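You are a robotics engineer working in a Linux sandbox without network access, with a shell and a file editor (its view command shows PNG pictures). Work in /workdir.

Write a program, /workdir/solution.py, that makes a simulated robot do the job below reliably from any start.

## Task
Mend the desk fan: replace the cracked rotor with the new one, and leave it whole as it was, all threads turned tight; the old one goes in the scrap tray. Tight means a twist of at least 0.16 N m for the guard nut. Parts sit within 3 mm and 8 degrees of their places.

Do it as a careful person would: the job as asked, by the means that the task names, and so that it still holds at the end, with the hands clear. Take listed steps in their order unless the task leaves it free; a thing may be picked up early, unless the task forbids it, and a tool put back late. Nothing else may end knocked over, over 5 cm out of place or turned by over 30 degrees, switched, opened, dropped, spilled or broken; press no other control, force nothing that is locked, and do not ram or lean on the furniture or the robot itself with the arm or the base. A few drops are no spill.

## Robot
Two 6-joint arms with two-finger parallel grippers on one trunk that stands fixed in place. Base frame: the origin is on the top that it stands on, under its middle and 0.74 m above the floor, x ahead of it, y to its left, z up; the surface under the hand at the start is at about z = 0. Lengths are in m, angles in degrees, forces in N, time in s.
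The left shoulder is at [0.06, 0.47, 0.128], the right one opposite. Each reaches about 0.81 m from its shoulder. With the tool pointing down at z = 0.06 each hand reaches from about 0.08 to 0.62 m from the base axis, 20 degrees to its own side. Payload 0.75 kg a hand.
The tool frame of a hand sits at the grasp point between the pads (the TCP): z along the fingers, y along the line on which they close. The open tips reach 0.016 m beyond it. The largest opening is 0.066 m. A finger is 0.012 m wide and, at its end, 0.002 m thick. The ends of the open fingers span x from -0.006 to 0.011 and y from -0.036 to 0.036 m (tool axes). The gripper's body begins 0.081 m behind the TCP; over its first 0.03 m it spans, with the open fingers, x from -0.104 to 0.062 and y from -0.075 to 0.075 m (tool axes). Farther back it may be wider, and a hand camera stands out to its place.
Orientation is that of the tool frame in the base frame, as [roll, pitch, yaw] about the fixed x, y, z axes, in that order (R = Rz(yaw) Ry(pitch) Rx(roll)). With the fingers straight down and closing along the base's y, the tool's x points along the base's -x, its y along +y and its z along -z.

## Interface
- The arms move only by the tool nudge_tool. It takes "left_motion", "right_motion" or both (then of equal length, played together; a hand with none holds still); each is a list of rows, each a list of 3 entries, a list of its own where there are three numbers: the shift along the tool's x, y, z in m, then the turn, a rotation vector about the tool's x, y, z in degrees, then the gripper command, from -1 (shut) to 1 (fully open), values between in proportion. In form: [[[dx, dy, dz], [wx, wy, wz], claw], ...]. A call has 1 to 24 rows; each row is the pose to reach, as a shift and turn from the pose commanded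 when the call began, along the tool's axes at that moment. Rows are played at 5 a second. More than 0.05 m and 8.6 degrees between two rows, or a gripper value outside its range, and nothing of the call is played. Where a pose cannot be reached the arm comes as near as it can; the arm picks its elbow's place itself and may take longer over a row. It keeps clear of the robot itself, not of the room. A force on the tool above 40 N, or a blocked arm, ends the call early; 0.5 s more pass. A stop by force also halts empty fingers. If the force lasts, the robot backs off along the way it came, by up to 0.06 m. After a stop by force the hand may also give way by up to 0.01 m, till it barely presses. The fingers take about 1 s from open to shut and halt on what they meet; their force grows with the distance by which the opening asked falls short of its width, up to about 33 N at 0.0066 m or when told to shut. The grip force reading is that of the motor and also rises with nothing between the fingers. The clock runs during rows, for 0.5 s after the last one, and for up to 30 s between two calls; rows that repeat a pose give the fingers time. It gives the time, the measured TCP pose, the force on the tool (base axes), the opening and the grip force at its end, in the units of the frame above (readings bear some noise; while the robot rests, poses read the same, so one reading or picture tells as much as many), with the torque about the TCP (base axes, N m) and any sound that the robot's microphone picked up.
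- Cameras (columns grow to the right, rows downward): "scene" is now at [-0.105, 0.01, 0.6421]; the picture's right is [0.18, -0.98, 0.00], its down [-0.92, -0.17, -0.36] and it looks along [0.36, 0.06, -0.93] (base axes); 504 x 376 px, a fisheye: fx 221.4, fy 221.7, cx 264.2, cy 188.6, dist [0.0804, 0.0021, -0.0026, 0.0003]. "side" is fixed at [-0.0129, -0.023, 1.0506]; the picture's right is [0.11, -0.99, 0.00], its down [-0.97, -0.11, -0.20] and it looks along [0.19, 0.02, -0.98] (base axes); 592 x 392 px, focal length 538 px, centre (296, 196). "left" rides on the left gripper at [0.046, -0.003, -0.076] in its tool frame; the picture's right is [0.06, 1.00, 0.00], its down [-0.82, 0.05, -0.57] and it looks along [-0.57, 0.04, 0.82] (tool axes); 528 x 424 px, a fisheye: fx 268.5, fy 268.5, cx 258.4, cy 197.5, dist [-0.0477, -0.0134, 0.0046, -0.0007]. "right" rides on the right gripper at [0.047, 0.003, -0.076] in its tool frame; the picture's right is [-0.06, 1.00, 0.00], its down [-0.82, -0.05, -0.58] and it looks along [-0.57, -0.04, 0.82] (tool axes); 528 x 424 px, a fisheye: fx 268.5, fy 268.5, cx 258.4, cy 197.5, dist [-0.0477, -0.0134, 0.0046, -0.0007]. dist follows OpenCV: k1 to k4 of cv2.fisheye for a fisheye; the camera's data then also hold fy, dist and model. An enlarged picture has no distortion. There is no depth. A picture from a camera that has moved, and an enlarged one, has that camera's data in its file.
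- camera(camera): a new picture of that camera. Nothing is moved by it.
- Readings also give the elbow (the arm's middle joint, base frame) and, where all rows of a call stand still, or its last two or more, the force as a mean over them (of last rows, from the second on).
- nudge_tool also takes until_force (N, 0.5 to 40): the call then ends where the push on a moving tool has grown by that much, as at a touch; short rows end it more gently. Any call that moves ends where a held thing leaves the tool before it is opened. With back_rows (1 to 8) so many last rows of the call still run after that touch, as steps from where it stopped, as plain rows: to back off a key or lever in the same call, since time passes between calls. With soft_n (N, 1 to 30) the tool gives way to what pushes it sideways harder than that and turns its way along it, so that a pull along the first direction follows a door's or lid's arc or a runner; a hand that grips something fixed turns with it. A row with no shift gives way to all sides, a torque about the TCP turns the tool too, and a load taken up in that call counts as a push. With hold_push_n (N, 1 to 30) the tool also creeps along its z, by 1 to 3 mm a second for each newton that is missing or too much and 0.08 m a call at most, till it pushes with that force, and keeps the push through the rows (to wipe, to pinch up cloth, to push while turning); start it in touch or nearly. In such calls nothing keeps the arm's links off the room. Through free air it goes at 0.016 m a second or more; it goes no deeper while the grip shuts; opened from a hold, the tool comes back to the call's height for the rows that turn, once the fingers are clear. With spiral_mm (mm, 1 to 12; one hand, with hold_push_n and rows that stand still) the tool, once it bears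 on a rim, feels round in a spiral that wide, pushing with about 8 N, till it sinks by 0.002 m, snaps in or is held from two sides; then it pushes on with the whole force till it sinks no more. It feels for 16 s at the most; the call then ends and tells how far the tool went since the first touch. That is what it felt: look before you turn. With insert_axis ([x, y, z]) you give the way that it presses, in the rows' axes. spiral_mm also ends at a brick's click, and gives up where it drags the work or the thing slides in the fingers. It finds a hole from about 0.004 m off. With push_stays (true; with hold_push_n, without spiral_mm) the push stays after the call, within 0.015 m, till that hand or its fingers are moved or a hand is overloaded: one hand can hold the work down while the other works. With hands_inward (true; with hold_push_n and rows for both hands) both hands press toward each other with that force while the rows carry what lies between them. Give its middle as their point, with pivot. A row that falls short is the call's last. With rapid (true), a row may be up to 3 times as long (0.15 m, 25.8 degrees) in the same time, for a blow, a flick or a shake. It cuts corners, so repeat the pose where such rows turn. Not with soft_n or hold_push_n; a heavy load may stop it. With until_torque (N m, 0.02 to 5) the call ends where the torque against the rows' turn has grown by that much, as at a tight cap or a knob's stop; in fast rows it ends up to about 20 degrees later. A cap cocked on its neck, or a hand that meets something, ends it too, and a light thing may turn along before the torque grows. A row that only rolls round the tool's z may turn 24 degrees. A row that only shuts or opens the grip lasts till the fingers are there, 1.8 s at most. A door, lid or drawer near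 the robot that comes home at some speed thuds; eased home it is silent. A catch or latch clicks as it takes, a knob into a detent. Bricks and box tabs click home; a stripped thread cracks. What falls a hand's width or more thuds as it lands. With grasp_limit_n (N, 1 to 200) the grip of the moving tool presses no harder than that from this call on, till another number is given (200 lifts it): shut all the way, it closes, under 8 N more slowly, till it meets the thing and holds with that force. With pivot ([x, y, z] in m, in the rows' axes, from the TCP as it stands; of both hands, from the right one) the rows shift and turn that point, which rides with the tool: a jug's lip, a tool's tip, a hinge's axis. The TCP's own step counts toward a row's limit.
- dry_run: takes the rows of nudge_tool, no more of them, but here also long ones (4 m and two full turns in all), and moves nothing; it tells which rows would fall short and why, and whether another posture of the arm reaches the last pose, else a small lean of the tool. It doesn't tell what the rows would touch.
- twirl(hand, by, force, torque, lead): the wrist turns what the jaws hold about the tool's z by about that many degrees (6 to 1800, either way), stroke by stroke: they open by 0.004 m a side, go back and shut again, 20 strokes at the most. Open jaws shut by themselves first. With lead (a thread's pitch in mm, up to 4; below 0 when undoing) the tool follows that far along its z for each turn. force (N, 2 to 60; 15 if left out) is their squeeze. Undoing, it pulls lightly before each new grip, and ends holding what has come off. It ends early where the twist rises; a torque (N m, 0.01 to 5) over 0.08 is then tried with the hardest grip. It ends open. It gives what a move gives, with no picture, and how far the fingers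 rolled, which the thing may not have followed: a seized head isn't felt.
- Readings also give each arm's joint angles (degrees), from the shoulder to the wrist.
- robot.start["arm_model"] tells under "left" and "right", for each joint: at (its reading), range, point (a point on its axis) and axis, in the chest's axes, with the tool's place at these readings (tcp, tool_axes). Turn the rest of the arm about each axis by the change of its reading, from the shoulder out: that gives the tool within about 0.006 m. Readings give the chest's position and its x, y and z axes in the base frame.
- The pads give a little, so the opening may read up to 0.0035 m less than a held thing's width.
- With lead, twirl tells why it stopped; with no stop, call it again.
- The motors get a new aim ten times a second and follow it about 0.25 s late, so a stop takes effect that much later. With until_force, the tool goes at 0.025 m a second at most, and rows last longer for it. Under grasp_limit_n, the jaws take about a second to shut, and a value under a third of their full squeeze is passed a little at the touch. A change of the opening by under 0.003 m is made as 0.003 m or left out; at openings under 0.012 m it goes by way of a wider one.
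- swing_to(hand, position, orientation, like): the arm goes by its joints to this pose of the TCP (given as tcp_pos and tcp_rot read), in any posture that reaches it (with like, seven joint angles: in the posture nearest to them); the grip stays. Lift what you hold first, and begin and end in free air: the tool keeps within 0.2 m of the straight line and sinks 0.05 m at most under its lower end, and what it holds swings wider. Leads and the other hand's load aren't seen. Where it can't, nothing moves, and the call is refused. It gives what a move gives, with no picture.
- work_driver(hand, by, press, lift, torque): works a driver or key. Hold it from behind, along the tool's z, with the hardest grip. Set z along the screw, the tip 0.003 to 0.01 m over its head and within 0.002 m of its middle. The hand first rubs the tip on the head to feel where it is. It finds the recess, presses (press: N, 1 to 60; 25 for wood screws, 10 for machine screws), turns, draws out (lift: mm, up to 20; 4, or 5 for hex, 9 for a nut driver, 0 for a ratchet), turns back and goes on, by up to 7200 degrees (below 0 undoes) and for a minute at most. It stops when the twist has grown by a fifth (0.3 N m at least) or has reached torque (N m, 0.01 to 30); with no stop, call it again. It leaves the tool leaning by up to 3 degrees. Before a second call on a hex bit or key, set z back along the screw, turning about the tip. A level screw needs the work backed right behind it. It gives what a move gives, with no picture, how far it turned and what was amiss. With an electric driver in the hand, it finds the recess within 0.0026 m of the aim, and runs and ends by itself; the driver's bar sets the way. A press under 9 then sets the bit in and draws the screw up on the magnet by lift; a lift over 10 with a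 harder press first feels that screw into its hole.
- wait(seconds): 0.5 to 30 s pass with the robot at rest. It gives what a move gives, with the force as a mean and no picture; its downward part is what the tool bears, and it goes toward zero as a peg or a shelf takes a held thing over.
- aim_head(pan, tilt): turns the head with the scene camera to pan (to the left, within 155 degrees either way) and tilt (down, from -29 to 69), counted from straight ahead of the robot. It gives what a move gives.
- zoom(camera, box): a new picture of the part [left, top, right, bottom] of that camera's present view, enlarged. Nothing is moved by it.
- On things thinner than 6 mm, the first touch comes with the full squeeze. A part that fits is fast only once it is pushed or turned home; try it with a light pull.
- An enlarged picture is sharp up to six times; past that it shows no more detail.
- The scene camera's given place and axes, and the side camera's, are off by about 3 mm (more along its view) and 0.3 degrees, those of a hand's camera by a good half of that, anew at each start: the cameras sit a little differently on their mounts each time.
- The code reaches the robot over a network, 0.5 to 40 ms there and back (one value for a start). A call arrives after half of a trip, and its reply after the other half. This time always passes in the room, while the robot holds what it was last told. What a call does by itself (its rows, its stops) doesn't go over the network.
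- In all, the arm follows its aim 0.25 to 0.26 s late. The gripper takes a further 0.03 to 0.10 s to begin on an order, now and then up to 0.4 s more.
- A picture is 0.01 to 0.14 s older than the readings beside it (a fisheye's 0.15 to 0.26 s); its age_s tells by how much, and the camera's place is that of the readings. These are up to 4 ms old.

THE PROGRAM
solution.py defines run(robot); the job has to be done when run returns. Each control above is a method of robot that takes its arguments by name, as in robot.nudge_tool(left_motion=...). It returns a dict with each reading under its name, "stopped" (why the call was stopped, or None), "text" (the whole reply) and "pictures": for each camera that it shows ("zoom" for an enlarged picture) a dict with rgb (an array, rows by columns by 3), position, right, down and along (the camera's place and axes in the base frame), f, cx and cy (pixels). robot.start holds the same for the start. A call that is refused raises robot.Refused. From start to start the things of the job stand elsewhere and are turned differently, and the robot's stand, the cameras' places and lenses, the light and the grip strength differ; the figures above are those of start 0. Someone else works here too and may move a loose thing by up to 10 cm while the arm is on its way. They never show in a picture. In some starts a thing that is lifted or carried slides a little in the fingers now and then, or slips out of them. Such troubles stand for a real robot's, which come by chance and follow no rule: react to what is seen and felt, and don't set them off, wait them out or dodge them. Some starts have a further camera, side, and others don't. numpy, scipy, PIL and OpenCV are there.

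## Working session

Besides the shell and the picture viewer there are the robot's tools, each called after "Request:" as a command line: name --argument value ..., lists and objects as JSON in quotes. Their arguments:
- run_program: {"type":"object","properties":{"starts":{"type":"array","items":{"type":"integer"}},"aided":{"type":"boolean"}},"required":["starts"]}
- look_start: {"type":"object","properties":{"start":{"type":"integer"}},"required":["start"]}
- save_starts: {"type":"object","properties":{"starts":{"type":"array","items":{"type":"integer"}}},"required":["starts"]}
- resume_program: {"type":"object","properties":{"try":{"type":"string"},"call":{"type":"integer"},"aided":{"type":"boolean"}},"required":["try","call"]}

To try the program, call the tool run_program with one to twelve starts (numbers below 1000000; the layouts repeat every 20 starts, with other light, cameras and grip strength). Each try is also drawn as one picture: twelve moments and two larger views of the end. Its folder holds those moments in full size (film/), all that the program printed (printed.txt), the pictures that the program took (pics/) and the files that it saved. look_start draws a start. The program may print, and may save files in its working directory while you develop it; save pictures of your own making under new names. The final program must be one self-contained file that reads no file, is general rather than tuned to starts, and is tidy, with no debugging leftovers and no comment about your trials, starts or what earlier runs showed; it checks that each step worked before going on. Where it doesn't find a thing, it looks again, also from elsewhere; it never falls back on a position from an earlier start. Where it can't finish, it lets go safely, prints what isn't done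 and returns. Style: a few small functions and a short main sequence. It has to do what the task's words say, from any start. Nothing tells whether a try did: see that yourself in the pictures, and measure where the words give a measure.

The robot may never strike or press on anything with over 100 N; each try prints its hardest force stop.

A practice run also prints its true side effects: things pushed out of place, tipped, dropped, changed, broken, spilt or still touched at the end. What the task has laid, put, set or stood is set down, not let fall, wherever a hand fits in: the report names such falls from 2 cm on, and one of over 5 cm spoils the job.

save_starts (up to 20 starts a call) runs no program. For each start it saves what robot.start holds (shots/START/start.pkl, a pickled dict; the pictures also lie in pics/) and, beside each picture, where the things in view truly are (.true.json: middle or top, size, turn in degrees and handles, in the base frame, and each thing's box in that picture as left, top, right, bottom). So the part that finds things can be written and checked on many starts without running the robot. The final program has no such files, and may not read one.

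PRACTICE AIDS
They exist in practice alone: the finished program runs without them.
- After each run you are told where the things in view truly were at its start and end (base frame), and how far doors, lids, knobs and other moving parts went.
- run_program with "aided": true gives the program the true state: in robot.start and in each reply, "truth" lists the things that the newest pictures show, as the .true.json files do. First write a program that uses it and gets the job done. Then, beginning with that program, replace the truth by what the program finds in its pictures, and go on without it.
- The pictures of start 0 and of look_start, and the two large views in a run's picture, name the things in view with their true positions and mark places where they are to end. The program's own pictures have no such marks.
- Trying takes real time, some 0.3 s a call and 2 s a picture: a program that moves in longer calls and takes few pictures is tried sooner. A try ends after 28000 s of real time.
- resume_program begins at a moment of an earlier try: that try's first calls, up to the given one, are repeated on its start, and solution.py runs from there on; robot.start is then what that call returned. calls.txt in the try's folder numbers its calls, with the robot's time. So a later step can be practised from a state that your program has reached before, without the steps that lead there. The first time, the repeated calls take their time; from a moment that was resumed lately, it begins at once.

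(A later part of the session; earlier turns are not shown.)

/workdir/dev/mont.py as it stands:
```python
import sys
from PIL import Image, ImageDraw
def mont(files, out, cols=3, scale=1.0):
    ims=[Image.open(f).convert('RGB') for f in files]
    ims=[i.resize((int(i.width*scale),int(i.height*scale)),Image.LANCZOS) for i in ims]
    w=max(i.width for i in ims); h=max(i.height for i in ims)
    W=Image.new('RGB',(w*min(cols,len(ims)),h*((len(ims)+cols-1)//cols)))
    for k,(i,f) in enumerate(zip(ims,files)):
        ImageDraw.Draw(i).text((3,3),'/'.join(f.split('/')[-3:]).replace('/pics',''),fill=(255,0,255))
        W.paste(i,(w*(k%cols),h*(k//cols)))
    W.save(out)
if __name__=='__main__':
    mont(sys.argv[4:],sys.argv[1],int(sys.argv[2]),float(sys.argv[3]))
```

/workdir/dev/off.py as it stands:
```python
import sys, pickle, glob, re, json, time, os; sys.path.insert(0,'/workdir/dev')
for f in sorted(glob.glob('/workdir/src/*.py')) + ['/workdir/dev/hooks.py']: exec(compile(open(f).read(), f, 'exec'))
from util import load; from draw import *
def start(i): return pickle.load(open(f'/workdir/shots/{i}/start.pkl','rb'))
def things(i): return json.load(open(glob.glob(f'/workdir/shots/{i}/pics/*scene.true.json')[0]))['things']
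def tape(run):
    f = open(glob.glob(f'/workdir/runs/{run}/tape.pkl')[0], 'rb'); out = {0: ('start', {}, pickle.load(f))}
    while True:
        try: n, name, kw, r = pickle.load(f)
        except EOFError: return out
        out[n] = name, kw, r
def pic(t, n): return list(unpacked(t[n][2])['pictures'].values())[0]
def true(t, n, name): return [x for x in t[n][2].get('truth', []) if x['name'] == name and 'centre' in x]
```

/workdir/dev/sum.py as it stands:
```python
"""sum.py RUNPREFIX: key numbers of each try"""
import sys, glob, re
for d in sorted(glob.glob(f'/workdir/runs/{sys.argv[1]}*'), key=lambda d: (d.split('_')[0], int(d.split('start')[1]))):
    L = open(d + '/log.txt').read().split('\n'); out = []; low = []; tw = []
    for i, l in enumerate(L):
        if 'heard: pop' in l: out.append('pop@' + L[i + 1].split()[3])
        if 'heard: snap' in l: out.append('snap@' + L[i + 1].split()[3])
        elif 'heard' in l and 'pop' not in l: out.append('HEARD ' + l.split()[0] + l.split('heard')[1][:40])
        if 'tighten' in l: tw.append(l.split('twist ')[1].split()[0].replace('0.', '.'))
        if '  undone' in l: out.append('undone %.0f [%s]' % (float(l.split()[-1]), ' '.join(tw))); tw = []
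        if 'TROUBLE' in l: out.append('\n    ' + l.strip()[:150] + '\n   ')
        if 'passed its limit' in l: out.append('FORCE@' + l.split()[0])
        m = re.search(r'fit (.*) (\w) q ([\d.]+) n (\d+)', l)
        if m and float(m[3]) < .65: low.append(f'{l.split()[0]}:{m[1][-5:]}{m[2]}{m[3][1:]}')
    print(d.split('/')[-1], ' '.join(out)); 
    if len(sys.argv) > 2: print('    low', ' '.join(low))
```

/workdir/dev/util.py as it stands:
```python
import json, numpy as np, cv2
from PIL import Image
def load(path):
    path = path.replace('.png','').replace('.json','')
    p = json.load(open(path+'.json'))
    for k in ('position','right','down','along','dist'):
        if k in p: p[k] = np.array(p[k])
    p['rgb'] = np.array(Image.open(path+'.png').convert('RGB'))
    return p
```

```bash
cd /workdir; python3 dev/sum.py 055 low; ls runs | head -8; ls runs/001*/pics runs/002*/pics | head -40
```

```text
055_start44 pop@17 snap@6 undone 16 [.17 .31] undone -7 [.26 .32]
    low 7:fanS.47 84:fanr.64 84:fanr.51 193:fanl.47 223:fanS.55 265:fanS.24 338:fanS.26 341:rotorS.32 398:fanS.24 461:nutr.60 473:fanr.62 549:fanS.54 653:fanS.44
055_start47 pop@20 snap@3 undone 8 [.14 .27 .38] undone 19 [.14 .26 .28]
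    low 8:fanS.56 86:fanr.53 198:fanl.54 229:fanS.34 271:fanS.24 343:fanS.24 346:rotorS.30 347:rotorS.04 410:fanS.24 438:fanr.64 464:fanS.45 576:fanS.46 679:fanS.64
055_start50 pop@23 snap@9 undone 2 [.17 .33] 
    585  893 TROUBLE doing up the left nut the nut is not where it was
    FORCE@607 
    607  917 TROUBLE doing up the left nut stopped in row 18 (left hand): the force on the tool passed its limit at 42 N (the readings are from after the 
    FORCE@607 FORCE@626 
    626  938 TROUBLE doing up the left nut stopped in row 18 (left hand): the force on the tool passed its limit at 45 N (the readings are from after the 
    FORCE@626 FORCE@645 
    645  958 TROUBLE doing up the left nut stopped in row 19 (left hand): the force on the tool passed its limit at 44 N (the readings are from after the 
    FORCE@645 FORCE@664 
    664  979 TROUBLE doing up the left nut stopped in row 18 (left hand): the force on the tool passed its limit at 44 N (the readings are from after the 
    FORCE@664
    low 87:fanr.44 118:fanS.47 196:fanl.54 225:fanS.56 267:fanS.24 341:fanS.25 344:rotorS.33 401:fanS.23 458:fanS.54 576:fanS.43 585:nutl.00 597:fanS.60 600:nutS.00 600:nutS.00 600:nutS.00 601:nutS.18 601:nutS.29 601:nutS.20 602:nutS.44 602:nutS.39 602:nutS.36 616:fanS.59 619:nutS.00 619:nutS.00 619:nutS.00 620:nutS.18 620:nutS.29 620:nutS.20 621:nutS.42 621:nutS.39 621:nutS.36 622:nutS.64 635:fanS.59 638:nutS.00 638:nutS.00 638:nutS.00 639:nutS.18 639:nutS.28 639:nutS.18 640:nutS.42 640:nutS.39 640:nutS.36 641:nutS.64 654:fanS.59 657:nutS.00 657:nutS.00 657:nutS.00 658:nutS.18 658:nutS.28 658:nutS.20 659:nutS.44 659:nutS.47 659:nutS.36 660:nutS.64
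055_start57 pop@17 snap@6 undone 2 [.10 .36] 
    611  919 TROUBLE doing up the left nut the fan is not where it was
    HEARD 615: thud, thud', 'stopped in row 7 (left h 
    615  926 TROUBLE clearing away stopped in row 7 (left hand): the held thing left the tool; the commanded pose is now the measured one
    
    667  983 TROUBLE doing up the left nut the nut is not to be seen
    
    694 1002 TROUBLE doing up the left nut the nut lies out of reach
    
    743 1050 TROUBLE doing up the left nut the nut is not to be seen
    
    792 1101 TROUBLE doing up the left nut the nut is not to be seen
   
    low 7:fanS.08 7:fanS.08 8:fanS.45 89:fanr.61 89:fanr.49 197:fanl.52 227:fanS.36 269:fanS.23 342:fanS.25 345:rotorS.30 346:rotorS.09 347:rotorS.11 404:fanS.23 435:fanr.60 611:fanl.11 624:fanS.58 627:nutS.00 627:nutS.00 627:nutS.00 628:nutS.20 628:nutS.39 628:nutS.20 629:nutS.17 629:nutS.12 629:nutS.08 632:nutS.00 632:nutS.00 632:nutS.00 633:nutS.20 633:nutS.38 633:nutS.21 634:nutS.17 634:nutS.14 634:nutS.17 637:nutS.00 637:nutS.00 637:nutS.00 638:nutS.17 638:nutS.40 638:nutS.20 639:nutS.05 639:nutS.17 639:nutS.12 642:nutl.00 642:nutl.00 642:nutl.00 643:nutl.20 643:nutl.38 643:nutl.25 646:nutl.00 646:nutl.00 646:nutl.00 647:nutl.16 647:nutl.25 647:nutl.16 648:nutl.21 648:nutl.23 648:nutl.21 649:nutl.24 649:nutl.23 649:nutl.24 652:nutl.20 652:nutl.29 652:nutl.18 653:nutl.51 653:nutl.50 653:nutl.46 658:nutr.14 658:nutr.33 658:nutr.23 659:nutr.33 659:nutr.38 659:nutr.28 662:nutr.25 662:nutr.31 662:nutr.23 663:nutr.19 663:nutr.31 663:nutr.20 677:nutS.00 677:nutS.00 677:nutS.00 678:nutS.18 678:nutS.39 678:nutS.20 681:nutS.00 681:nutS.00 681:nutS.00 682:nutS.20 682:nutS.36 682:nutS.21 683:nutS.16 683:nutS.13 683:nutS.06 686:nutS.00 686:nutS.00 686:nutS.00 687:nutS.17 687:nutS.39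 687:nutS.18 688:nutS.05 688:nutS.10 688:nutS.05 691:nutl.00 691:nutl.00 691:nutl.00 692:nutl.21 692:nutl.38 692:nutl.23 693:nutl.62 693:nutl.57 693:nutl.56 704:nutS.00 704:nutS.00 704:nutS.00 705:nutS.18 705:nutS.39 705:nutS.21 708:nutS.00 708:nutS.00 708:nutS.00 709:nutS.18 709:nutS.38 709:nutS.21 710:nutS.17 710:nutS.19 710:nutS.08 713:nutS.00 713:nutS.00 713:nutS.00 714:nutS.17 714:nutS.41 714:nutS.18 715:nutS.05 715:nutS.11 715:nutS.14 718:nutl.00 718:nutl.00 718:nutl.00 719:nutl.18 719:nutl.31 719:nutl.29 722:nutl.00 722:nutl.00 722:nutl.00 723:nutl.16 723:nutl.28 723:nutl.19 724:nutl.24 724:nutl.25 724:nutl.21 727:nutl.20 727:nutl.27 727:nutl.20 728:nutl.48 728:nutl.51 728:nutl.43 733:nutr.12 733:nutr.37 733:nutr.28 734:nutr.33 734:nutr.41 734:nutr.31 737:nutr.17 737:nutr.26 737:nutr.17 738:nutr.28 738:nutr.31 738:nutr.22 739:nutr.16 739:nutr.32 739:nutr.21 750:fanS.60 753:nutS.00 753:nutS.00 753:nutS.00 754:nutS.18 754:nutS.39 754:nutS.20 755:nutS.17 755:nutS.16 755:nutS.17 758:nutS.00 758:nutS.00 758:nutS.00 759:nutS.18 759:nutS.38 759:nutS.20 760:nutS.17 760:nutS.17 760:nutS.06 763:nutS.00 763:nutS.00 763:nutS.00 764:nutS.17 764:nutS.39 764:nutS.20 767:nutl.00 767:nutl.00 767:nutl.00 768:nutl.20 768:nutl.38 768:nutl.25 771:nutl.00 771:nutl.00 771:nutl.00 772:nutl.16 772:nutl.26 772:nutl.17 773:nutl.24 773:nutl.23 773:nutl.21 776:nutl.21 776:nutl.29 776:nutl.21 777:nutl.54 777:nutl.57 777:nutl.44 782:nutr.14 782:nutr.37 782:nutr.30 783:nutr.36 783:nutr.40 783:nutr.33 786:nutr.23 786:nutr.35 786:nutr.20 787:nutr.28 787:nutr.33 787:nutr.22 788:nutr.17 788:nutr.32 788:nutr.22
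002_start0
003_start1
004_start1
005_start1
006_start1
007_start3
008_start1
009_start1
runs/002_start0/pics:
000_left.json
000_left.png
000_right.json
000_right.png
000_scene.json
000_scene.png
000_side.json
000_side.png
004_scene.json
004_scene.png
005_zoom.json
005_zoom.png
006_zoom.json
006_zoom.png
007_zoom.json
007_zoom.png
009_right.json
009_right.png
011_right.json
011_right.png
014_right.json
014_right.png
016_right.json
016_right.png
021_right.json
021_right.pngls: cannot access 'runs/001*/pics': No such file or directory
```

```bash
cd /workdir; awk '$1>=570 && $1<=628' runs/055_start50/log.txt | cut -c1-230; ls runs/055_start50/fits | tail -40 | tr '\n' ' '
```

```text
 576  880   fit fan S q 0.86 n 300 d [2.5 -5.2 -1.3 0.0 -0.2 -1.3] sd [0.4 0.1 0.6 0.2 0.1 0.2] at [339.8 61.8 97.7] y-88 t0.2 TRUE [332.0 61.0 53.0] y-88.0 t0
 576  880   fit fan S q 0.43 n 312 d [6.3 -4.9 3.6 0.0 0.6 -6.4] sd [1.4 0.1 1.8 0.3 0.3 0.3] at [343.7 62.1 102.6] y-93 t0.6 TRUE [332.0 61.0 53.0] y-88.0 t0
 579  884   fit nut S q 1.00 n 65 d [4.1 -3.2 2.8 0.0 -0.0 -0.0] sd [2.3 2.5 3.2 0.1 0.1 0.1] at [355.1 495.8 2.8] y6 t0.0 TRUE [349.0 496.0 8.0] y-33.0 t0
 579  884   lie 0 lean 0 left 0
 582  889   fit nut l q 1.00 n 64 d [-6.8 3.6 0.5 0.0 -0.0 -0.0] sd [0.3 0.1 1.0 0.1 0.1 0.1] at [348.3 499.4 0.5] y-85 t0.0 TRUE [349.0 496.0 8.0] y-33.0 t0
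 584  893   settle 2 [-0.1 0.4 -0.9 0.2 0.1 -0.2] bias [0.3 -0.1 1.0 -0.0 -0.0 -0.2]
 585  893   fit nut l q 0.00 n 64 d [0.0 0.0 0.0 0.0 0.0 0.0] sd [6.0 6.0 4.0 0.1 0.1 0.1] at [348.3 499.4 0.5] y-85 t0.0 TRUE [347.0 587.0 8.0] y-28.0 t0
 585  893 TROUBLE doing up the left nut the nut is not where it was
 597  905   fit fan S q 0.84 n 300 d [0.8 0.2 -2.0 0.0 -0.3 0.0] sd [0.4 0.1 0.6 0.2 0.1 0.2] at [340.6 62.0 97.0] y-88 t0.3 TRUE [332.0 61.0 53.0] y-88.0 t0
 597  905   fit fan S q 0.60 n 312 d [2.7 0.5 -1.4 0.1 -0.2 -1.5] sd [1.0 0.1 1.4 0.3 0.2 0.2] at [342.5 62.3 97.6] y-90 t0.2 TRUE [332.0 61.0 53.0] y-88.0 t0
 600  909   fit nut S q 0.00 n 66 d [0.0 0.0 0.0 0.0 0.0 0.0] sd [12.0 12.0 4.0 0.1 0.1 0.1] at [351.0 499.0 0.0] y6 t0.0 TRUE [347.0 587.0 8.0] y-28.0 t0
 600  909   fit nut S q 0.00 n 74 d [0.0 0.0 0.0 0.0 0.0 0.0] sd [12.0 12.0 4.0 0.1 0.1 4.0] at [351.0 499.0 13.0] y6 t0.0 TRUE [347.0 587.0 8.0] y-28.0 t0
 600  909   fit nut S q 0.00 n 64 d [0.0 0.0 0.0 0.0 0.0 0.0] sd [12.0 12.0 4.0 0.1 0.1 0.1] at [351.0 499.0 5.0] y6 t0.0 TRUE [347.0 587.0 8.0] y-28.0 t0
 601  909   fit nut S q 0.18 n 66 d [-11.5 -6.9 -1.2 0.0 -0.0 -0.0] sd [2.9 1.2 3.8 0.1 0.1 0.1] at [326.4 145.1 103.8] y-88 t0.0 TRUE [335.0 -29.0 107.0] y11.0 t0
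 601  909   fit nut S q 0.29 n 68 d [-4.9 1.5 -0.3 -0.0 -0.0 -95.1] sd [2.9 1.2 3.8 0.1 0.1 3.2] at [332.9 153.5 104.7] y177 t0.0 TRUE [335.0 -29.0 107.0] y11.0 t0
 601  909   fit nut S q 0.20 n 66 d [-4.5 -4.1 -0.5 0.0 -0.0 -0.0] sd [2.9 1.2 3.8 0.1 0.1 0.1] at [333.4 147.9 104.5] y-88 t0.0 TRUE [335.0 -29.0 107.0] y11.0 t0
 602  909   fit nut S q 0.44 n 66 d [2.1 -4.2 0.0 0.0 0.0 0.0] sd [3.1 0.4 3.7 0.1 0.1 0.1] at [425.1 -33.2 0.0] y-90 t0.0 TRUE [335.0 -29.0 107.0] y11.0 t0
 602  909   fit nut S q 0.39 n 74 d [-1.0 -7.4 -0.1 -0.0 -0.0 -47.9] sd [3.2 0.4 3.8 0.1 0.1 2.7] at [422.0 -36.4 12.9] y-138 t0.0 TRUE [335.0 -29.0 107.0] y11.0 t0
 602  909   fit nut S q 0.36 n 66 d [0.3 -1.6 -0.0 -0.0 -0.0 -0.0] sd [3.0 0.3 3.8 0.1 0.1 0.1] at [423.3 -30.6 5.0] y-90 t0.0 TRUE [335.0 -29.0 107.0] y11.0 t0
 603  909   fit nut S q 0.66 n 67 d [-1.2 -1.1 0.1 0.0 -0.0 -0.0] sd [4.0 1.1 3.4 0.1 0.1 0.1] at [643.8 203.9 0.1] y-90 t0.0 TRUE [335.0 -29.0 107.0] y11.0 t0
 603  909   fit nut S q 0.71 n 66 d [-3.2 -1.5 -1.5 0.0 -0.0 0.6] sd [4.0 1.1 3.4 0.1 0.1 3.2] at [641.8 203.5 11.5] y-89 t0.0 TRUE [335.0 -29.0 107.0] y11.0 t0
 603  909   fit nut S q 0.73 n 66 d [3.5 0.0 0.7 0.0 -0.0 -0.0] sd [4.0 1.1 3.5 0.1 0.1 0.1] at [648.5 205.0 5.7] y-90 t0.0 TRUE [335.0 -29.0 107.0] y11.0 t0
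 603  909   lie 1 lean 33 left 57
 605  912   free ahead 0.279
 605  912   spot [75.0 181.0 0.0] margin 0.009
 607  917   !! nudge_tool ['stopped in row 18 (left hand): the force on the tool passed its limit at 42 N (the readings are from after the stop); the commanded pose is now the measured one']
 607  917 TROUBLE doing up the left nut stopped in row 18 (left hand): the force on the tool passed its limit at 42 N (the readings are from after the stop); the commanded pose is now the measured one
 616  926   fit fan S q 0.85 n 300 d [-0.8 -0.3 -1.3 0.0 -0.2 -0.0] sd [0.4 0.1 0.6 0.2 0.1 0.2] at [339.8 61.8 97.7] y-88 t0.2 TRUE [332.0 61.0 53.0] y-88.0 t0
 616  926   fit fan S q 0.59 n 312 d [1.2 -0.0 -0.8 0.0 -0.2 -1.6] sd [1.0 0.1 1.3 0.3 0.2 0.3] at [341.8 62.0 98.2] y-90 t0.2 TRUE [332.0 61.0 53.0] y-88.0 t0
 619  930   fit nut S q 0.00 n 66 d [0.0 0.0 0.0 0.0 0.0 0.0] sd [12.0 12.0 4.0 0.1 0.1 0.1] at [351.0 499.0 0.0] y6 t0.0 TRUE [347.0 587.0 8.0] y-28.0 t0
 619  930   fit nut S q 0.00 n 74 d [0.0 0.0 0.0 0.0 0.0 0.0] sd [12.0 12.0 4.0 0.1 0.1 4.0] at [351.0 499.0 13.0] y6 t0.0 TRUE [347.0 587.0 8.0] y-28.0 t0
 619  930   fit nut S q 0.00 n 64 d [0.0 0.0 0.0 0.0 0.0 0.0] sd [12.0 12.0 4.0 0.1 0.1 0.1] at [351.0 499.0 5.0] y6 t0.0 TRUE [347.0 587.0 8.0] y-28.0 t0
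 620  930   fit nut S q 0.18 n 66 d [-10.8 -6.6 -1.1 0.0 -0.0 -0.0] sd [2.9 1.2 3.8 0.1 0.1 0.1] at [326.3 145.1 103.9] y-88 t0.0 TRUE [335.0 -29.0 107.0] y11.0 t0
 620  930   fit nut S q 0.29 n 68 d [-4.2 1.8 -0.2 -0.0 -0.0 -95.1] sd [2.9 1.2 3.8 0.1 0.1 3.2] at [332.8 153.5 104.8] y177 t0.0 TRUE [335.0 -29.0 107.0] y11.0 t0
 620  930   fit nut S q 0.20 n 66 d [-3.8 -3.8 -0.4 0.0 -0.0 0.0] sd [2.9 1.2 3.8 0.1 0.1 0.1] at [333.3 147.9 104.6] y-88 t0.0 TRUE [335.0 -29.0 107.0] y11.0 t0
 621  930   fit nut S q 0.42 n 66 d [2.1 -4.0 0.0 -0.0 0.0 0.0] sd [3.1 0.5 3.7 0.1 0.1 0.1] at [425.1 -33.0 0.0] y-90 t0.0 TRUE [335.0 -29.0 107.0] y11.0 t0
 621  930   fit nut S q 0.39 n 77 d [-0.8 -0.5 -0.1 0.0 -0.0 47.5] sd [3.1 0.3 3.8 0.1 0.1 2.4] at [422.2 -29.5 12.9] y-43 t0.0 TRUE [335.0 -29.0 107.0] y11.0 t0
 621  930   fit nut S q 0.36 n 66 d [-1.0 -3.5 -0.2 -0.0 -0.0 -0.0] sd [3.0 0.4 3.8 0.1 0.1 0.1] at [422.0 -32.5 4.8] y-90 t0.0 TRUE [335.0 -29.0 107.0] y11.0 t0
 622  930   fit nut S q 0.64 n 67 d [-1.6 -1.0 -0.0 0.0 -0.0 -0.0] sd [4.0 1.1 3.4 0.1 0.1 0.1] at [643.4 204.0 -0.0] y-90 t0.0 TRUE [335.0 -29.0 107.0] y11.0 t0
 622  930   fit nut S q 0.73 n 66 d [-3.4 -1.4 -1.7 0.0 -0.0 0.6] sd [4.0 1.1 3.5 0.1 0.1 3.2] at [641.6 203.6 11.3] y-89 t0.0 TRUE [335.0 -29.0 107.0] y11.0 t0
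 622  930   fit nut S q 0.71 n 66 d [3.0 0.1 0.6 0.0 -0.0 -0.0] sd [4.0 1.1 3.5 0.1 0.1 0.1] at [648.0 205.1 5.6] y-90 t0.0 TRUE [335.0 -29.0 107.0] y11.0 t0
 622  930   lie 1 lean 33 left 57
 624  933   free ahead 0.279
 624  933   spot [75.0 181.0 0.0] margin 0.009
 626  938   !! nudge_tool ['stopped in row 18 (left hand): the force on the tool passed its limit at 45 N (the readings are from after the stop); the commanded pose is now the measured one']
 626  938 TROUBLE doing up the left nut stopped in row 18 (left hand): the force on the tool passed its limit at 45 N (the readings are from after the stop); the commanded pose is now the measured one
0479_fan.jpg 0479_nut.jpg 0481_fan.jpg 0481_nut.jpg 0484_fan.jpg 0484_nut.jpg 0492_nut.jpg 0493_fan.jpg 0493_nut.jpg 0502_nut.jpg 0512_nut.jpg 0522_nut.jpg 0529_nut.jpg 0540_nut.jpg 0547_nut.jpg 0556_nut.jpg 0576_fan.jpg 0579_nut.jpg 0582_nut.jpg 0585_nut.jpg 0597_fan.jpg 0600_nut.jpg 0601_nut.jpg 0602_nut.jpg 0603_nut.jpg 0616_fan.jpg 0619_nut.jpg 0620_nut.jpg 0621_nut.jpg 0622_nut.jpg 0635_fan.jpg 0638_nut.jpg 0639_nut.jpg 0640_nut.jpg 0641_nut.jpg 0654_fan.jpg 0657_nut.jpg 0658_nut.jpg 0659_nut.jpg 0660_nut.jpg 
```

```bash
cd /workdir; awk '$1>=585 && $1<=630' runs/055_start57/log.txt | cut -c1-250
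```

```text
 585  879   fit nut l q 1.00 n 64 d [0.9 1.1 1.2 -0.0 -0.0 -0.0] sd [0.3 0.2 0.6 0.1 0.1 0.1] at [378.6 270.0 -0.5] y-122 t0.0 TRUE [380.0 271.0 8.0] y-74.0 t0
 587  883   settle 2 [0.7 0.1 -0.7 0.0 0.0 -0.1] bias [1.4 -0.2 0.6 -0.1 -0.1 0.1]
 591  887   fit nut l q 0.81 n 43 d [-0.2 -0.1 -0.7 -0.0 0.0 -0.0] sd [0.3 0.2 0.5 0.1 0.1 0.1] at [384.4 266.3 22.5] y-122 t3.5 TRUE [385.0 268.0 31.0] y-74.0 t3
 594  894   fit nut l q 0.96 n 45 d [0.2 -0.0 -2.0 -0.0 0.0 0.0] sd [0.3 0.2 0.6 0.1 0.1 0.1] at [319.6 41.6 160.6] y-81 t0.6 TRUE [322.0 46.0 172.0] y-33.0 t1
 594  894   fit fan l q 0.85 n 149 d [-8.8 -4.5 -5.5 -0.6 1.2 -2.6] sd [0.4 0.2 2.1 0.7 0.4 0.2] at [309.0 35.7 93.5] y-83 t1.4 TRUE [329.0 -48.0 53.0] y-81.0 t0
 594  894   tilt left [0.8 -0.6 0.0]
 596  900   settle 2 [0.5 0.4 -0.4 -0.0 -0.0 -0.1] bias [-0.0 -0.6 2.5 -0.4 -0.2 -0.1]
 597  900   fit nut l q 0.98 n 45 d [-0.1 0.0 -0.1 -0.0 0.0 0.0] sd [0.3 0.2 0.6 0.1 0.1 0.1] at [310.4 36.2 129.5] y-83 t0.1 TRUE [313.0 40.0 141.0] y-35.0 t1
 597  900   fit fan l q 0.77 n 121 d [0.5 -0.1 2.3 0.0 0.2 -0.0] sd [0.4 0.2 1.5 0.6 0.6 0.2] at [311.5 36.5 95.5] y-83 t0.2 TRUE [329.0 -48.0 53.0] y-81.0 t0
 598  902   settle 1 [1.1 0.2 0.4 0.0 0.0 0.3] bias [0.7 -0.4 2.8 -0.4 -0.1 0.0]
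 599  902   fit nut l q 1.00 n 45 d [-0.1 -0.1 -0.0 -0.0 0.0 0.0] sd [0.3 0.2 0.6 0.1 0.1 0.1] at [310.4 36.3 116.1] y-83 t0.1 TRUE [313.0 40.0 128.0] y-36.0 t2
 599  902   fit fan l q 0.72 n 85 d [-0.4 0.2 1.8 0.4 0.1 0.2] sd [0.5 0.2 1.6 0.5 0.8 0.2] at [311.1 36.7 97.3] y-83 t0.5 TRUE [329.0 -48.0 53.0] y-81.0 t0
 600  904   settle 0 [-0.3 0.8 -2.0 0.1 -0.3 0.8] bias [0.7 -0.4 2.8 -0.4 -0.1 0.0]
 601  904   fit nut l q 0.98 n 43 d [-0.1 0.2 0.1 -0.0 -0.0 0.0] sd [0.2 0.3 0.6 0.1 0.1 0.1] at [311.1 36.0 113.4] y15 t0.7 TRUE [313.0 40.0 125.0] y63.0 t1
 601  904   fit fan l q 0.91 n 87 d [1.0 -1.4 -1.1 0.1 -0.0 7.5] sd [0.4 0.2 0.5 0.3 0.3 0.3] at [312.1 35.3 96.2] y-75 t0.6 TRUE [329.0 -48.0 53.0] y-81.0 t0
 607  917   settle 5 [-0.5 0.3 -0.3 -0.2 -0.2 -0.0] bias [-0.4 -1.2 3.5 -0.5 -0.3 0.1]
 608  918     sink [6.1] [312.5 36.2 126.5] [-8.5 17.3 -3. ]
 609  919     sink [0.0] [312.5 36.2 126.5] [ 5.  -8.1 14.1]
 610  919   fit nut l q 0.88 n 43 d [-0.4 0.9 0.2 0.0 0.0 0.0] sd [0.2 0.3 0.6 0.1 0.1 0.1] at [311.8 37.0 101.6] y24 t1.6 TRUE [313.0 41.0 112.0] y71.0 t0
 610  919   gap -0.7
 611  919   fit nut l q 0.86 n 43 d [-0.0 0.0 -0.1 0.0 0.0 0.0] sd [0.2 0.3 0.6 0.1 0.1 0.1] at [311.8 37.0 101.5] y24 t1.6 TRUE [313.0 41.0 112.0] y71.0 t0
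 611  919   fit fan l q 0.11 n 75 d [2.1 -4.1 -0.0 0.0 -0.0 0.7] sd [4.2 1.2 0.3 0.3 0.3 2.8] at [314.2 31.2 94.9] y-75 t0.6 TRUE [326.0 -48.0 53.0] y-81.0 t0
 611  919 TROUBLE doing up the left nut the fan is not where it was
 615  926   !! nudge_tool ['heard: thud, thud', 'stopped in row 7 (left hand): the held thing left the tool; the commanded pose is now the measured one']
 615  926 TROUBLE clearing away stopped in row 7 (left hand): the held thing left the tool; the commanded pose is now the measured one
 624  938   fit fan S q 0.89 n 299 d [-3.2 0.0 0.7 0.3 0.1 -0.8] sd [0.4 0.1 0.5 0.2 0.1 0.2] at [329.8 -48.5 99.7] y-81 t0.3 TRUE [326.0 -48.0 53.0] y-81.0 t0
 624  938   fit fan S q 0.58 n 310 d [1.3 -0.3 -2.4 0.1 -0.4 -2.3] sd [0.9 0.3 1.2 0.2 0.2 0.2] at [334.3 -48.8 96.6] y-83 t0.4 TRUE [326.0 -48.0 53.0] y-81.0 t0
 627  942   fit nut S q 0.00 n 66 d [0.0 0.0 0.0 0.0 0.0 0.0] sd [12.0 12.0 4.0 0.1 0.1 0.1] at [381.0 271.0 0.0] y-32 t0.0 TRUE [456.0 -23.0 14.0] y164.0 t143
 627  942   fit nut S q 0.00 n 70 d [0.0 0.0 0.0 0.0 0.0 0.0] sd [12.0 12.0 4.0 0.1 0.1 4.0] at [381.0 271.0 13.0] y-32 t0.0 TRUE [456.0 -23.0 14.0] y164.0 t143
 627  942   fit nut S q 0.00 n 66 d [0.0 0.0 0.0 0.0 0.0 0.0] sd [12.0 12.0 4.0 0.1 0.1 0.1] at [381.0 271.0 5.0] y-32 t0.0 TRUE [456.0 -23.0 14.0] y164.0 t143
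 628  942   fit nut S q 0.20 n 66 d [-7.9 -2.0 -0.7 0.0 -0.0 -0.0] sd [2.8 0.5 3.9 0.1 0.1 0.1] at [307.9 38.4 104.3] y-81 t0.0 TRUE [340.0 -137.0 106.0] y32.0 t0
 628  942   fit nut S q 0.39 n 72 d [-2.3 6.6 -0.4 0.0 0.0 -88.8] sd [2.7 0.4 3.7 0.1 0.1 1.3] at [313.6 46.9 104.6] y-170 t0.0 TRUE [456.0 -23.0 14.0] y164.0 t143
 628  942   fit nut S q 0.20 n 66 d [-1.0 -1.1 -0.1 0.0 0.0 -0.0] sd [2.8 0.5 3.8 0.1 0.1 0.1] at [314.8 39.3 104.9] y-81 t0.0 TRUE [340.0 -137.0 106.0] y32.0 t0
 629  942   fit nut S q 0.17 n 64 d [16.4 12.7 1.4 -0.0 0.0 -0.0] sd [1.9 1.7 3.9 0.1 0.1 0.1] at [178.4 229.7 1.4] y-90 t0.0 TRUE [456.0 -23.0 14.0] y164.0 t143
 629  942   fit nut S q 0.12 n 69 d [0.6 8.3 0.5 0.0 -0.0 144.4] sd [1.9 1.8 3.9 0.1 0.1 3.1] at [162.6 225.3 13.5] y54 t0.0 TRUE [456.0 -23.0 14.0] y164.0 t143
 629  942   fit nut S q 0.08 n 64 d [-10.7 -9.2 -0.8 0.0 0.0 0.0] sd [2.1 3.5 3.9 0.1 0.1 0.1] at [151.3 207.8 4.2] y-90 t0.0 TRUE [456.0 -23.0 14.0] y164.0 t143
```

```bash
cd /workdir; python3 dev/mont.py tmp_m.png 3 0.5 runs/055_start50/fits/0597_fan.jpg runs/055_start50/fits/0603_nut.jpg runs/055_start50/fits/0585_nut.jpg runs/055_start57/fits/0599_fan.jpg runs/055_start57/fits/0601_fan.jpg runs/055_start57/fits/0611_fan.jpg; sed -n 608,620p runs/055_start57/calls.txt | cut -c1-300; cat dev/replay.py; cat dev/e_studpic.py | head -30
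```

```text
608 917.7 s nudge_tool
609 918.6 s nudge_tool
610 918.6 s camera
611 918.8 s camera
612 919.8 s nudge_tool
613 921.5 s nudge_tool
614 922.8 s nudge_tool
615 925.5 s nudge_tool
616 930.8 s nudge_tool
617 933.9 s nudge_tool
618 934.6 s swing_to
619 935.3 s swing_to
620 936.0 s swing_to
"""replay(run, step, stop): runs that try's own solution.py on its tape from a step on; gives the fit calls (n, view, part, guess, args, T, q, truth) that keep(n) wants."""
exec(open('/workdir/dev/off.py').read())
def replay(run, step=0, stop=99, keep=lambda n: True):
    ns = {'__name__': 'old', 'print': lambda *a, **k: None}; calls = []
    exec(compile(open(f'/workdir/runs/{run}/solution.py').read(), 'old', 'exec'), ns)
    file = open(f'/workdir/runs/{run}/tape.pkl', 'rb'); first = pickle.load(file)
    class Fake:
        live = False; time = 0; truth = []; aided = 'truth' in first
        class Refused(Exception): pass
        def __init__(s): s.start = unpacked(first); s.n = 0
        def __getattr__(s, name):
            def call(**kw):
                s.n += 1
                try:
                    while True:
                        n, nm, _, r = pickle.load(file)
                        if n == s.n: break
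                except EOFError: raise SystemExit
                if nm != name: raise SystemExit
                r = unpacked(r)
                if r['pictures']: s.truth = r.get('truth') or []
                return r
            return call
    ns['TAPE'] = f = Fake(); ns['QUIET'] = True; ns['log_fit'] = lambda *a: None; ns['STOP_AT'] = stop
    if step: ns['RESUME'] = run, step
    old = ns['fit']
    def fit(view, part, guess, *a, **k):
        T, q = old(view, part, guess, *a, **k)
        if keep(f.n): calls.append((f.n, view, part, guess, a, T, q, f.truth))
        return T, q
    ns['fit'] = fit
    try: ns['_run'](f)
    except (SystemExit, ns['Trouble']): pass
    return calls
exec(open('/workdir/dev/off.py').read())
def pics(run, ns):
    f = open(f'/workdir/runs/{run}/tape.pkl', 'rb'); pickle.load(f)
    while True:
        try: n, name, kw, r = pickle.load(f)
        except EOFError: return
        if n in ns: yield n, list(unpacked(r)['pictures'].values())[0]
if __name__ == '__main__':
    rows = []
    for run in ('051_start1', '051_start0', '051_start6', '051_start17', '051_start10', '051_start2'):
        L = open(f'/workdir/runs/{run}/log.txt').read().split('==== step 6')[1].split('\n'); ns = []
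        for a, b, c in zip(L, L[1:], L[2:]):
            if 'fit nut' in a and 'fit fan' in b and a.split()[0] == b.split()[0]: ns.append((int(a.split()[0]), float(a.split('at [')[1].split(']')[0].split()[2])))
        ns = [n for n, z in ns if z > 123][:5]
        row = [cv2.resize(p['rgb'][60:180, 195:315], None, fx=3, fy=3, interpolation=cv2.INTER_CUBIC) for n, p in pics(run, ns)]
        rows.append(np.hstack((row + [row[0] * 0] * 5)[:5]))
    cv2.imwrite('/workdir/tmp_m.png', np.vstack(rows[:4])[..., ::-1])
```

View /workdir/tmp_m.png

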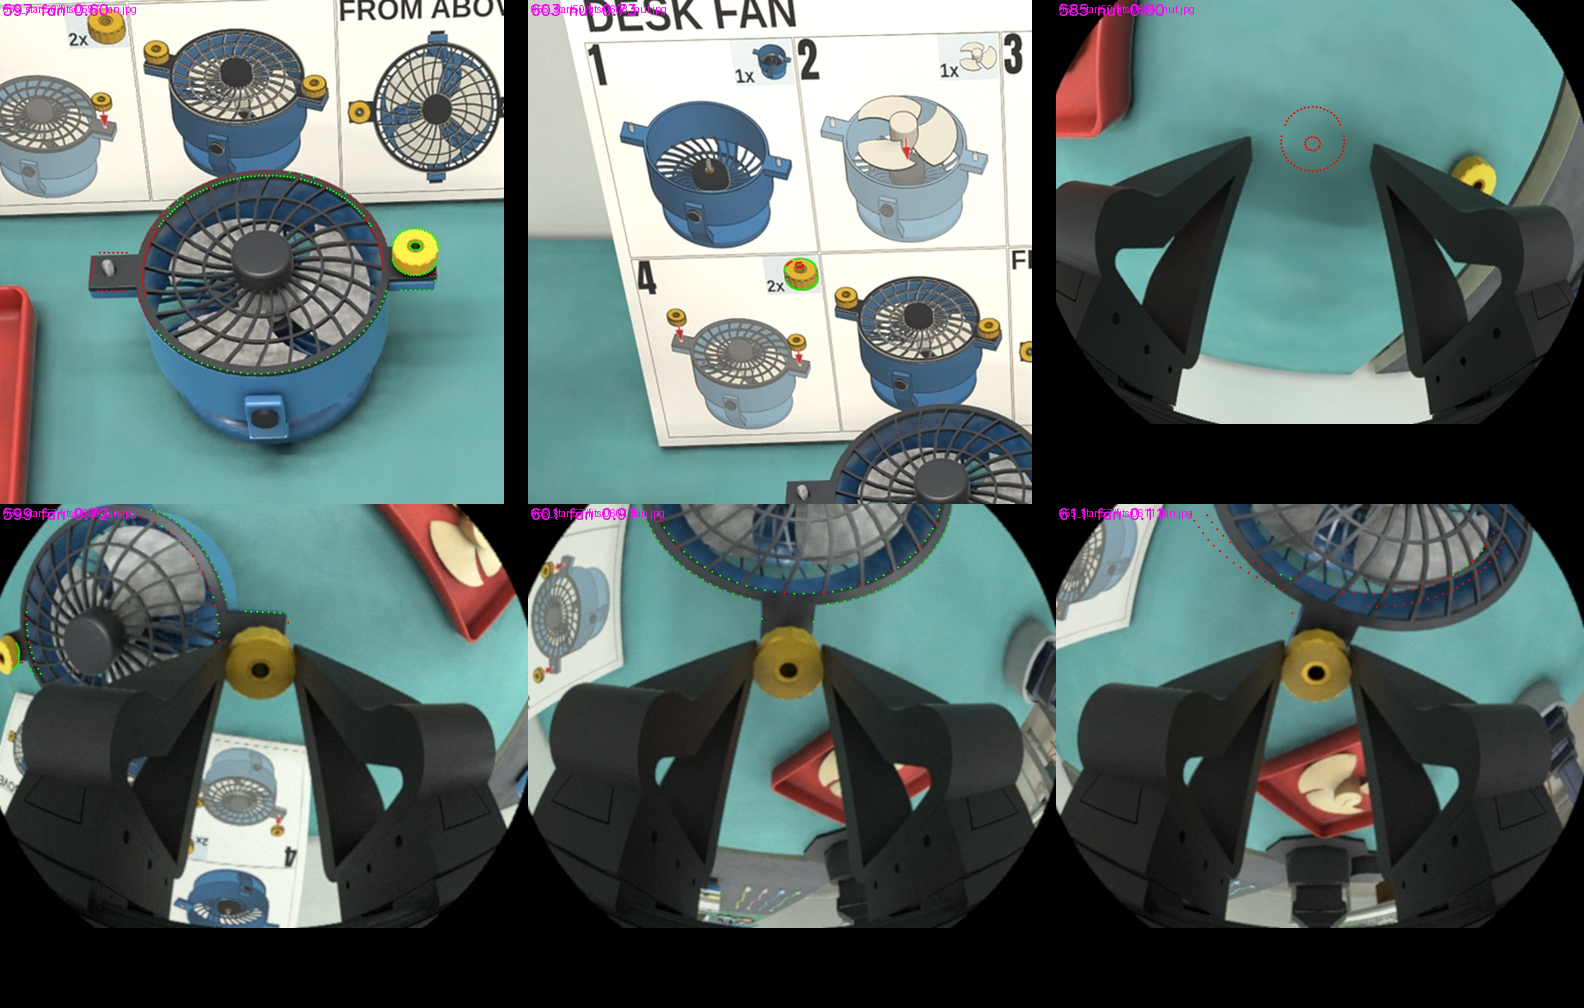

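View /workdir/runs/055_start50/film.png

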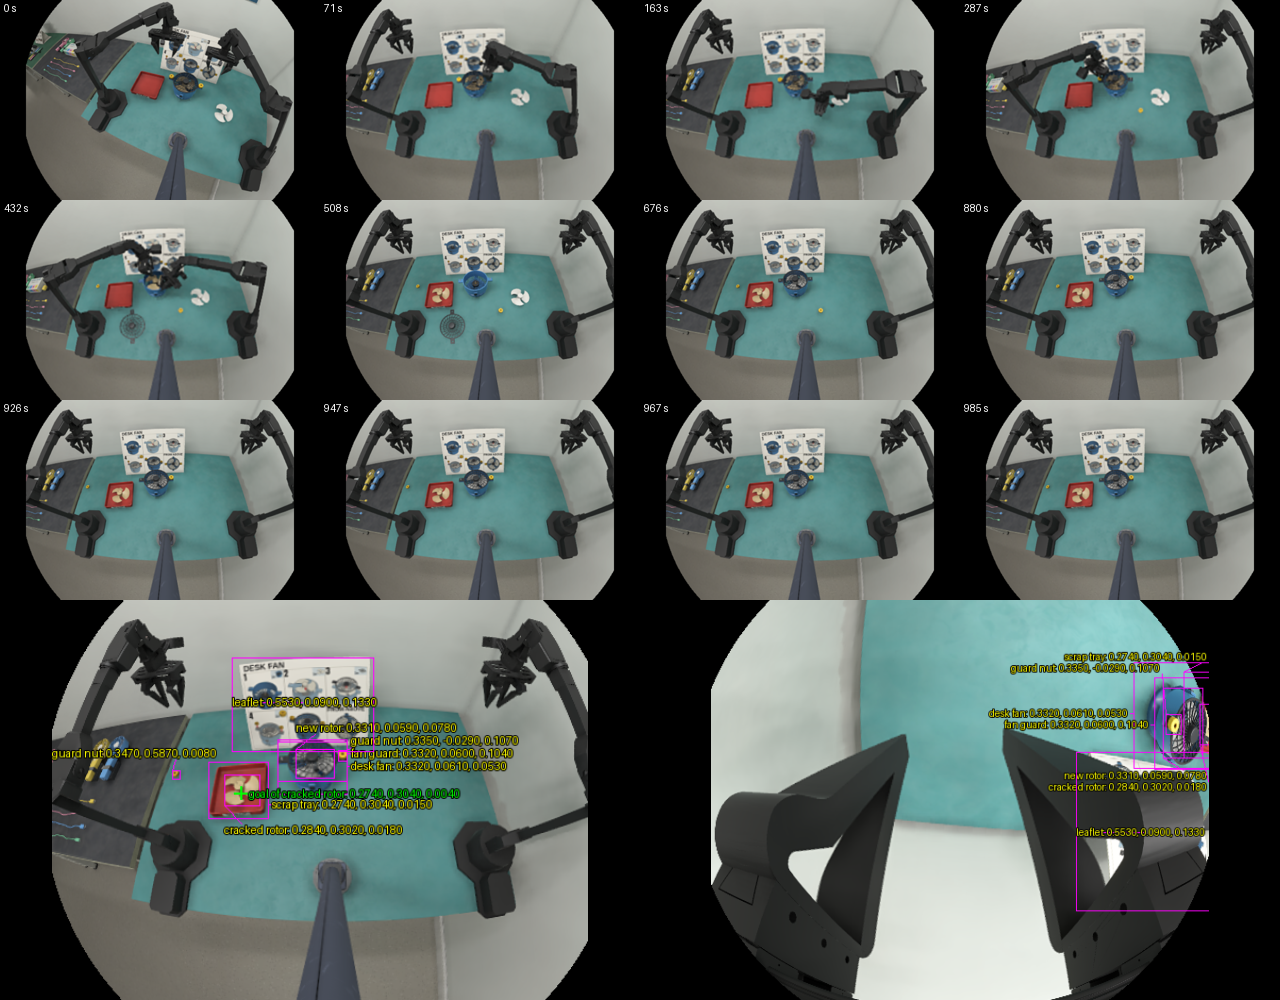

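```bash
cd /workdir; cat dev/off.py; cat > dev/tp.py <<'E'
"""tp.py RUN side a b: readings of calls a..b"""
import sys, pickle, numpy as np
run, side, a, b = sys.argv[1], sys.argv[2], int(sys.argv[3]), int(sys.argv[4])
f = open(f'/workdir/runs/{run}/tape.pkl', 'rb'); pickle.load(f)
while True:
    try: n, name, kw, r = pickle.load(f)
    except EOFError: break
    if n > b: break
    if n < a: continue
    rows = kw.get(side + '_motion')
    if r['pictures']: print(n, name, kw, [p.get('age_s') for p in r['pictures'].values()]); continue
    print(n, name, len(rows) if rows else '-', rows and (np.round(np.array(rows[-1][0]) * 1000, 1).tolist(), np.round(rows[-1][1], 1).tolist(), round(rows[-1][2], 2)), *(r.get(side + '_' + k) for k in ('tcp_pos', 'tcp_rot', 'force', 'wrist_torque', 'opening', 'finger_force')), 'j7', r.get(side + '_joint angles', [0])[-1], (r['stopped'] or '')[:60])
E
python3 dev/tp.py 055_start57 left 597 618
```

```text
import sys, pickle, glob, re, json, time, os; sys.path.insert(0,'/workdir/dev')
for f in sorted(glob.glob('/workdir/src/*.py')) + ['/workdir/dev/hooks.py']: exec(compile(open(f).read(), f, 'exec'))
from util import load; from draw import *
def start(i): return pickle.load(open(f'/workdir/shots/{i}/start.pkl','rb'))
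def things(i): return json.load(open(glob.glob(f'/workdir/shots/{i}/pics/*scene.true.json')[0]))['things']
def tape(run):
    f = open(glob.glob(f'/workdir/runs/{run}/tape.pkl')[0], 'rb'); out = {0: ('start', {}, pickle.load(f))}
    while True:
        try: n, name, kw, r = pickle.load(f)
        except EOFError: return out
        out[n] = name, kw, r
def pic(t, n): return list(unpacked(t[n][2])['pictures'].values())[0]
def true(t, n, name): return [x for x in t[n][2].get('truth', []) if x['name'] == name and 'centre' in x]
597 camera {'camera': 'left'} [0.228]
598 nudge_tool 8 ([-0.8, 0.2, 12.9], [-0.0, 0.2, 0.1], -1.0) [0.3114, 0.0362, 0.1413] [-179.8, 0.6, -173.2] [0.5, -1.1, 4.2] [0.34, 0.18, -0.01] 0.0242 31.4 j7 66.8 
599 camera {'camera': 'left'} [0.251]
600 nudge_tool 5 ([0.0, -0.0, 0.0], [0.0, -0.0, -99.2], -1.0) [0.3114, 0.0366, 0.1385] [-179.6, 0.0, -74.7] [0.2, -0.9, 2.9] [0.26, 0.16, -0.01] 0.0242 32.5 j7 165.3 
601 camera {'camera': 'left'} [0.24]
602 nudge_tool 9 ([0.5, -0.2, 9.1], [0.2, -0.3, -7.5], -1.0) [0.3131, 0.0354, 0.1308] [-179.3, -0.2, -66.5] [-3.5, 4.7, 2.4] [-0.03, 0.03, -0.01] 0.0242 32.2 j7 173.5 
603 nudge_tool 8 ([-0.4, 0.5, -1.1], [0.0, -0.1, -0.0], -1.0) [0.3111, 0.0352, 0.1333] [-179.3, -0.1, -66.5] [0.5, -0.3, 5.4] [0.32, 0.22, -0.02] 0.0242 31.9 j7 173.8 
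604 nudge_tool 8 ([-0.0, -0.8, 0.7], [0.0, -0.1, -0.0], -1.0) [0.3118, 0.0368, 0.1323] [-179.3, 0.1, -66.5] [-0.8, -1.0, 4.8] [0.28, 0.2, 0.03] 0.0242 32.1 j7 173.7 
605 nudge_tool 8 ([0.8, 0.0, -0.0], [0.0, 0.1, -0.0], -1.0) [0.3127, 0.0371, 0.1293] [-179.3, 0.4, -66.4] [-8.4, 14.7, -4.0] [-0.11, 0.05, 0.02] 0.0242 32.1 j7 173.7 
606 nudge_tool 8 ([0.8, 0.7, -2.1], [0.0, 0.3, 0.0], -1.0) [0.3134, 0.0354, 0.1347] [-179.2, -0.3, -66.4] [0.3, -0.1, 5.5] [0.34, 0.15, -0.02] 0.0242 32.0 j7 173.7 
607 nudge_tool 8 ([-0.6, 0.7, 1.6], [-0.0, -0.2, 0.0], -1.0) [0.3127, 0.0354, 0.1326] [-179.4, 0.2, -66.4] [-1.2, 5.0, 1.1] [0.09, 0.13, -0.02] 0.0242 31.6 j7 173.7 
608 nudge_tool 2 ([0.0, 0.0, 4.0], [-0.1, -0.5, -0.0], -1.0) [0.3125, 0.0362, 0.1265] [-179.3, 1.0, -66.4] [-8.5, 17.3, -3.0] [-0.33, -0.28, 0.0] 0.0242 32.4 j7 173.7 
609 nudge_tool 2 ([0.0, 0.0, 4.0], [-0.1, -0.5, -0.0], -1.0) [0.3125, 0.0362, 0.1265] [-179.3, 1.0, -66.4] [5.0, -8.1, 14.1] [0.47, 0.29, -0.04] 0.0242 31.8 j7 173.7 
610 camera {'camera': 'left'} [0.248]
611 camera {'camera': 'left'} [0.248]
612 nudge_tool 2 ([-0.7, -0.3, -2.0], [0.2, 0.0, -0.0], -1.0) [0.3125, 0.0362, 0.1265] [-179.3, 1.0, -66.4] [-1.5, 3.4, 6.8] [-0.02, 0.19, -0.03] 0.0242 31.8 j7 173.7 
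613 nudge_tool 6 ([-1.5, -0.3, -33.0], [0.4, 3.7, -0.0], -1.0) [0.312, 0.0359, 0.1364] [-179.1, -0.2, -66.4] [4.7, -6.9, -4.3] [-0.32, -0.16, -0.05] 0.0242 32.0 j7 173.8 
614 nudge_tool 4 ([-0.8, -0.3, -23.1], [0.3, 2.6, -0.0], -1.0) [0.3116, 0.0363, 0.1602] [-178.7, -2.8, -66.5] [2.2, -3.9, -6.9] [-0.11, -0.1, 0.01] 0.0242 32.3 j7 173.8 
615 nudge_tool 24 ([-145.4, -155.2, -155.7], [-2.6, -1.2, 66.3], -1.0) [0.3263, 0.0501, 0.3076] [-175.8, -13.9, -73.0] [-9.2, 14.5, -13.2] [-0.29, -0.26, 0.02] 0.0 17.3 j7 165.2 stopped in row 7 (left hand): the held thing left the tool; 
616 nudge_tool 24 ([-215.7, -136.2, -66.7], [-9.3, -3.4, 80.7], -1.0) [0.3874, 0.3025, 0.3228] [-174.1, -2.2, -153.3] [14.3, -8.1, 8.1] [-0.25, -0.28, 0.04] 0.0 17.3 j7 52.5 
617 nudge_tool 13 ([-16.8, 104.3, -11.2], [-6.7, -0.0, 38.3], -1.0) [0.3574, 0.4077, 0.3241] [-179.8, -0.1, 168.0] [12.7, -3.5, 6.4] [-0.15, -0.35, 0.03] 0.0 17.3 j7 -0.2 
618 swing_to - None [0.3569, 0.4076, 0.324] [179.6, -0.2, 168.0] [0.0, 1.6, -2.3] [-0.13, -0.28, -0.07] 0.0 17.2 j7 0.0 
```

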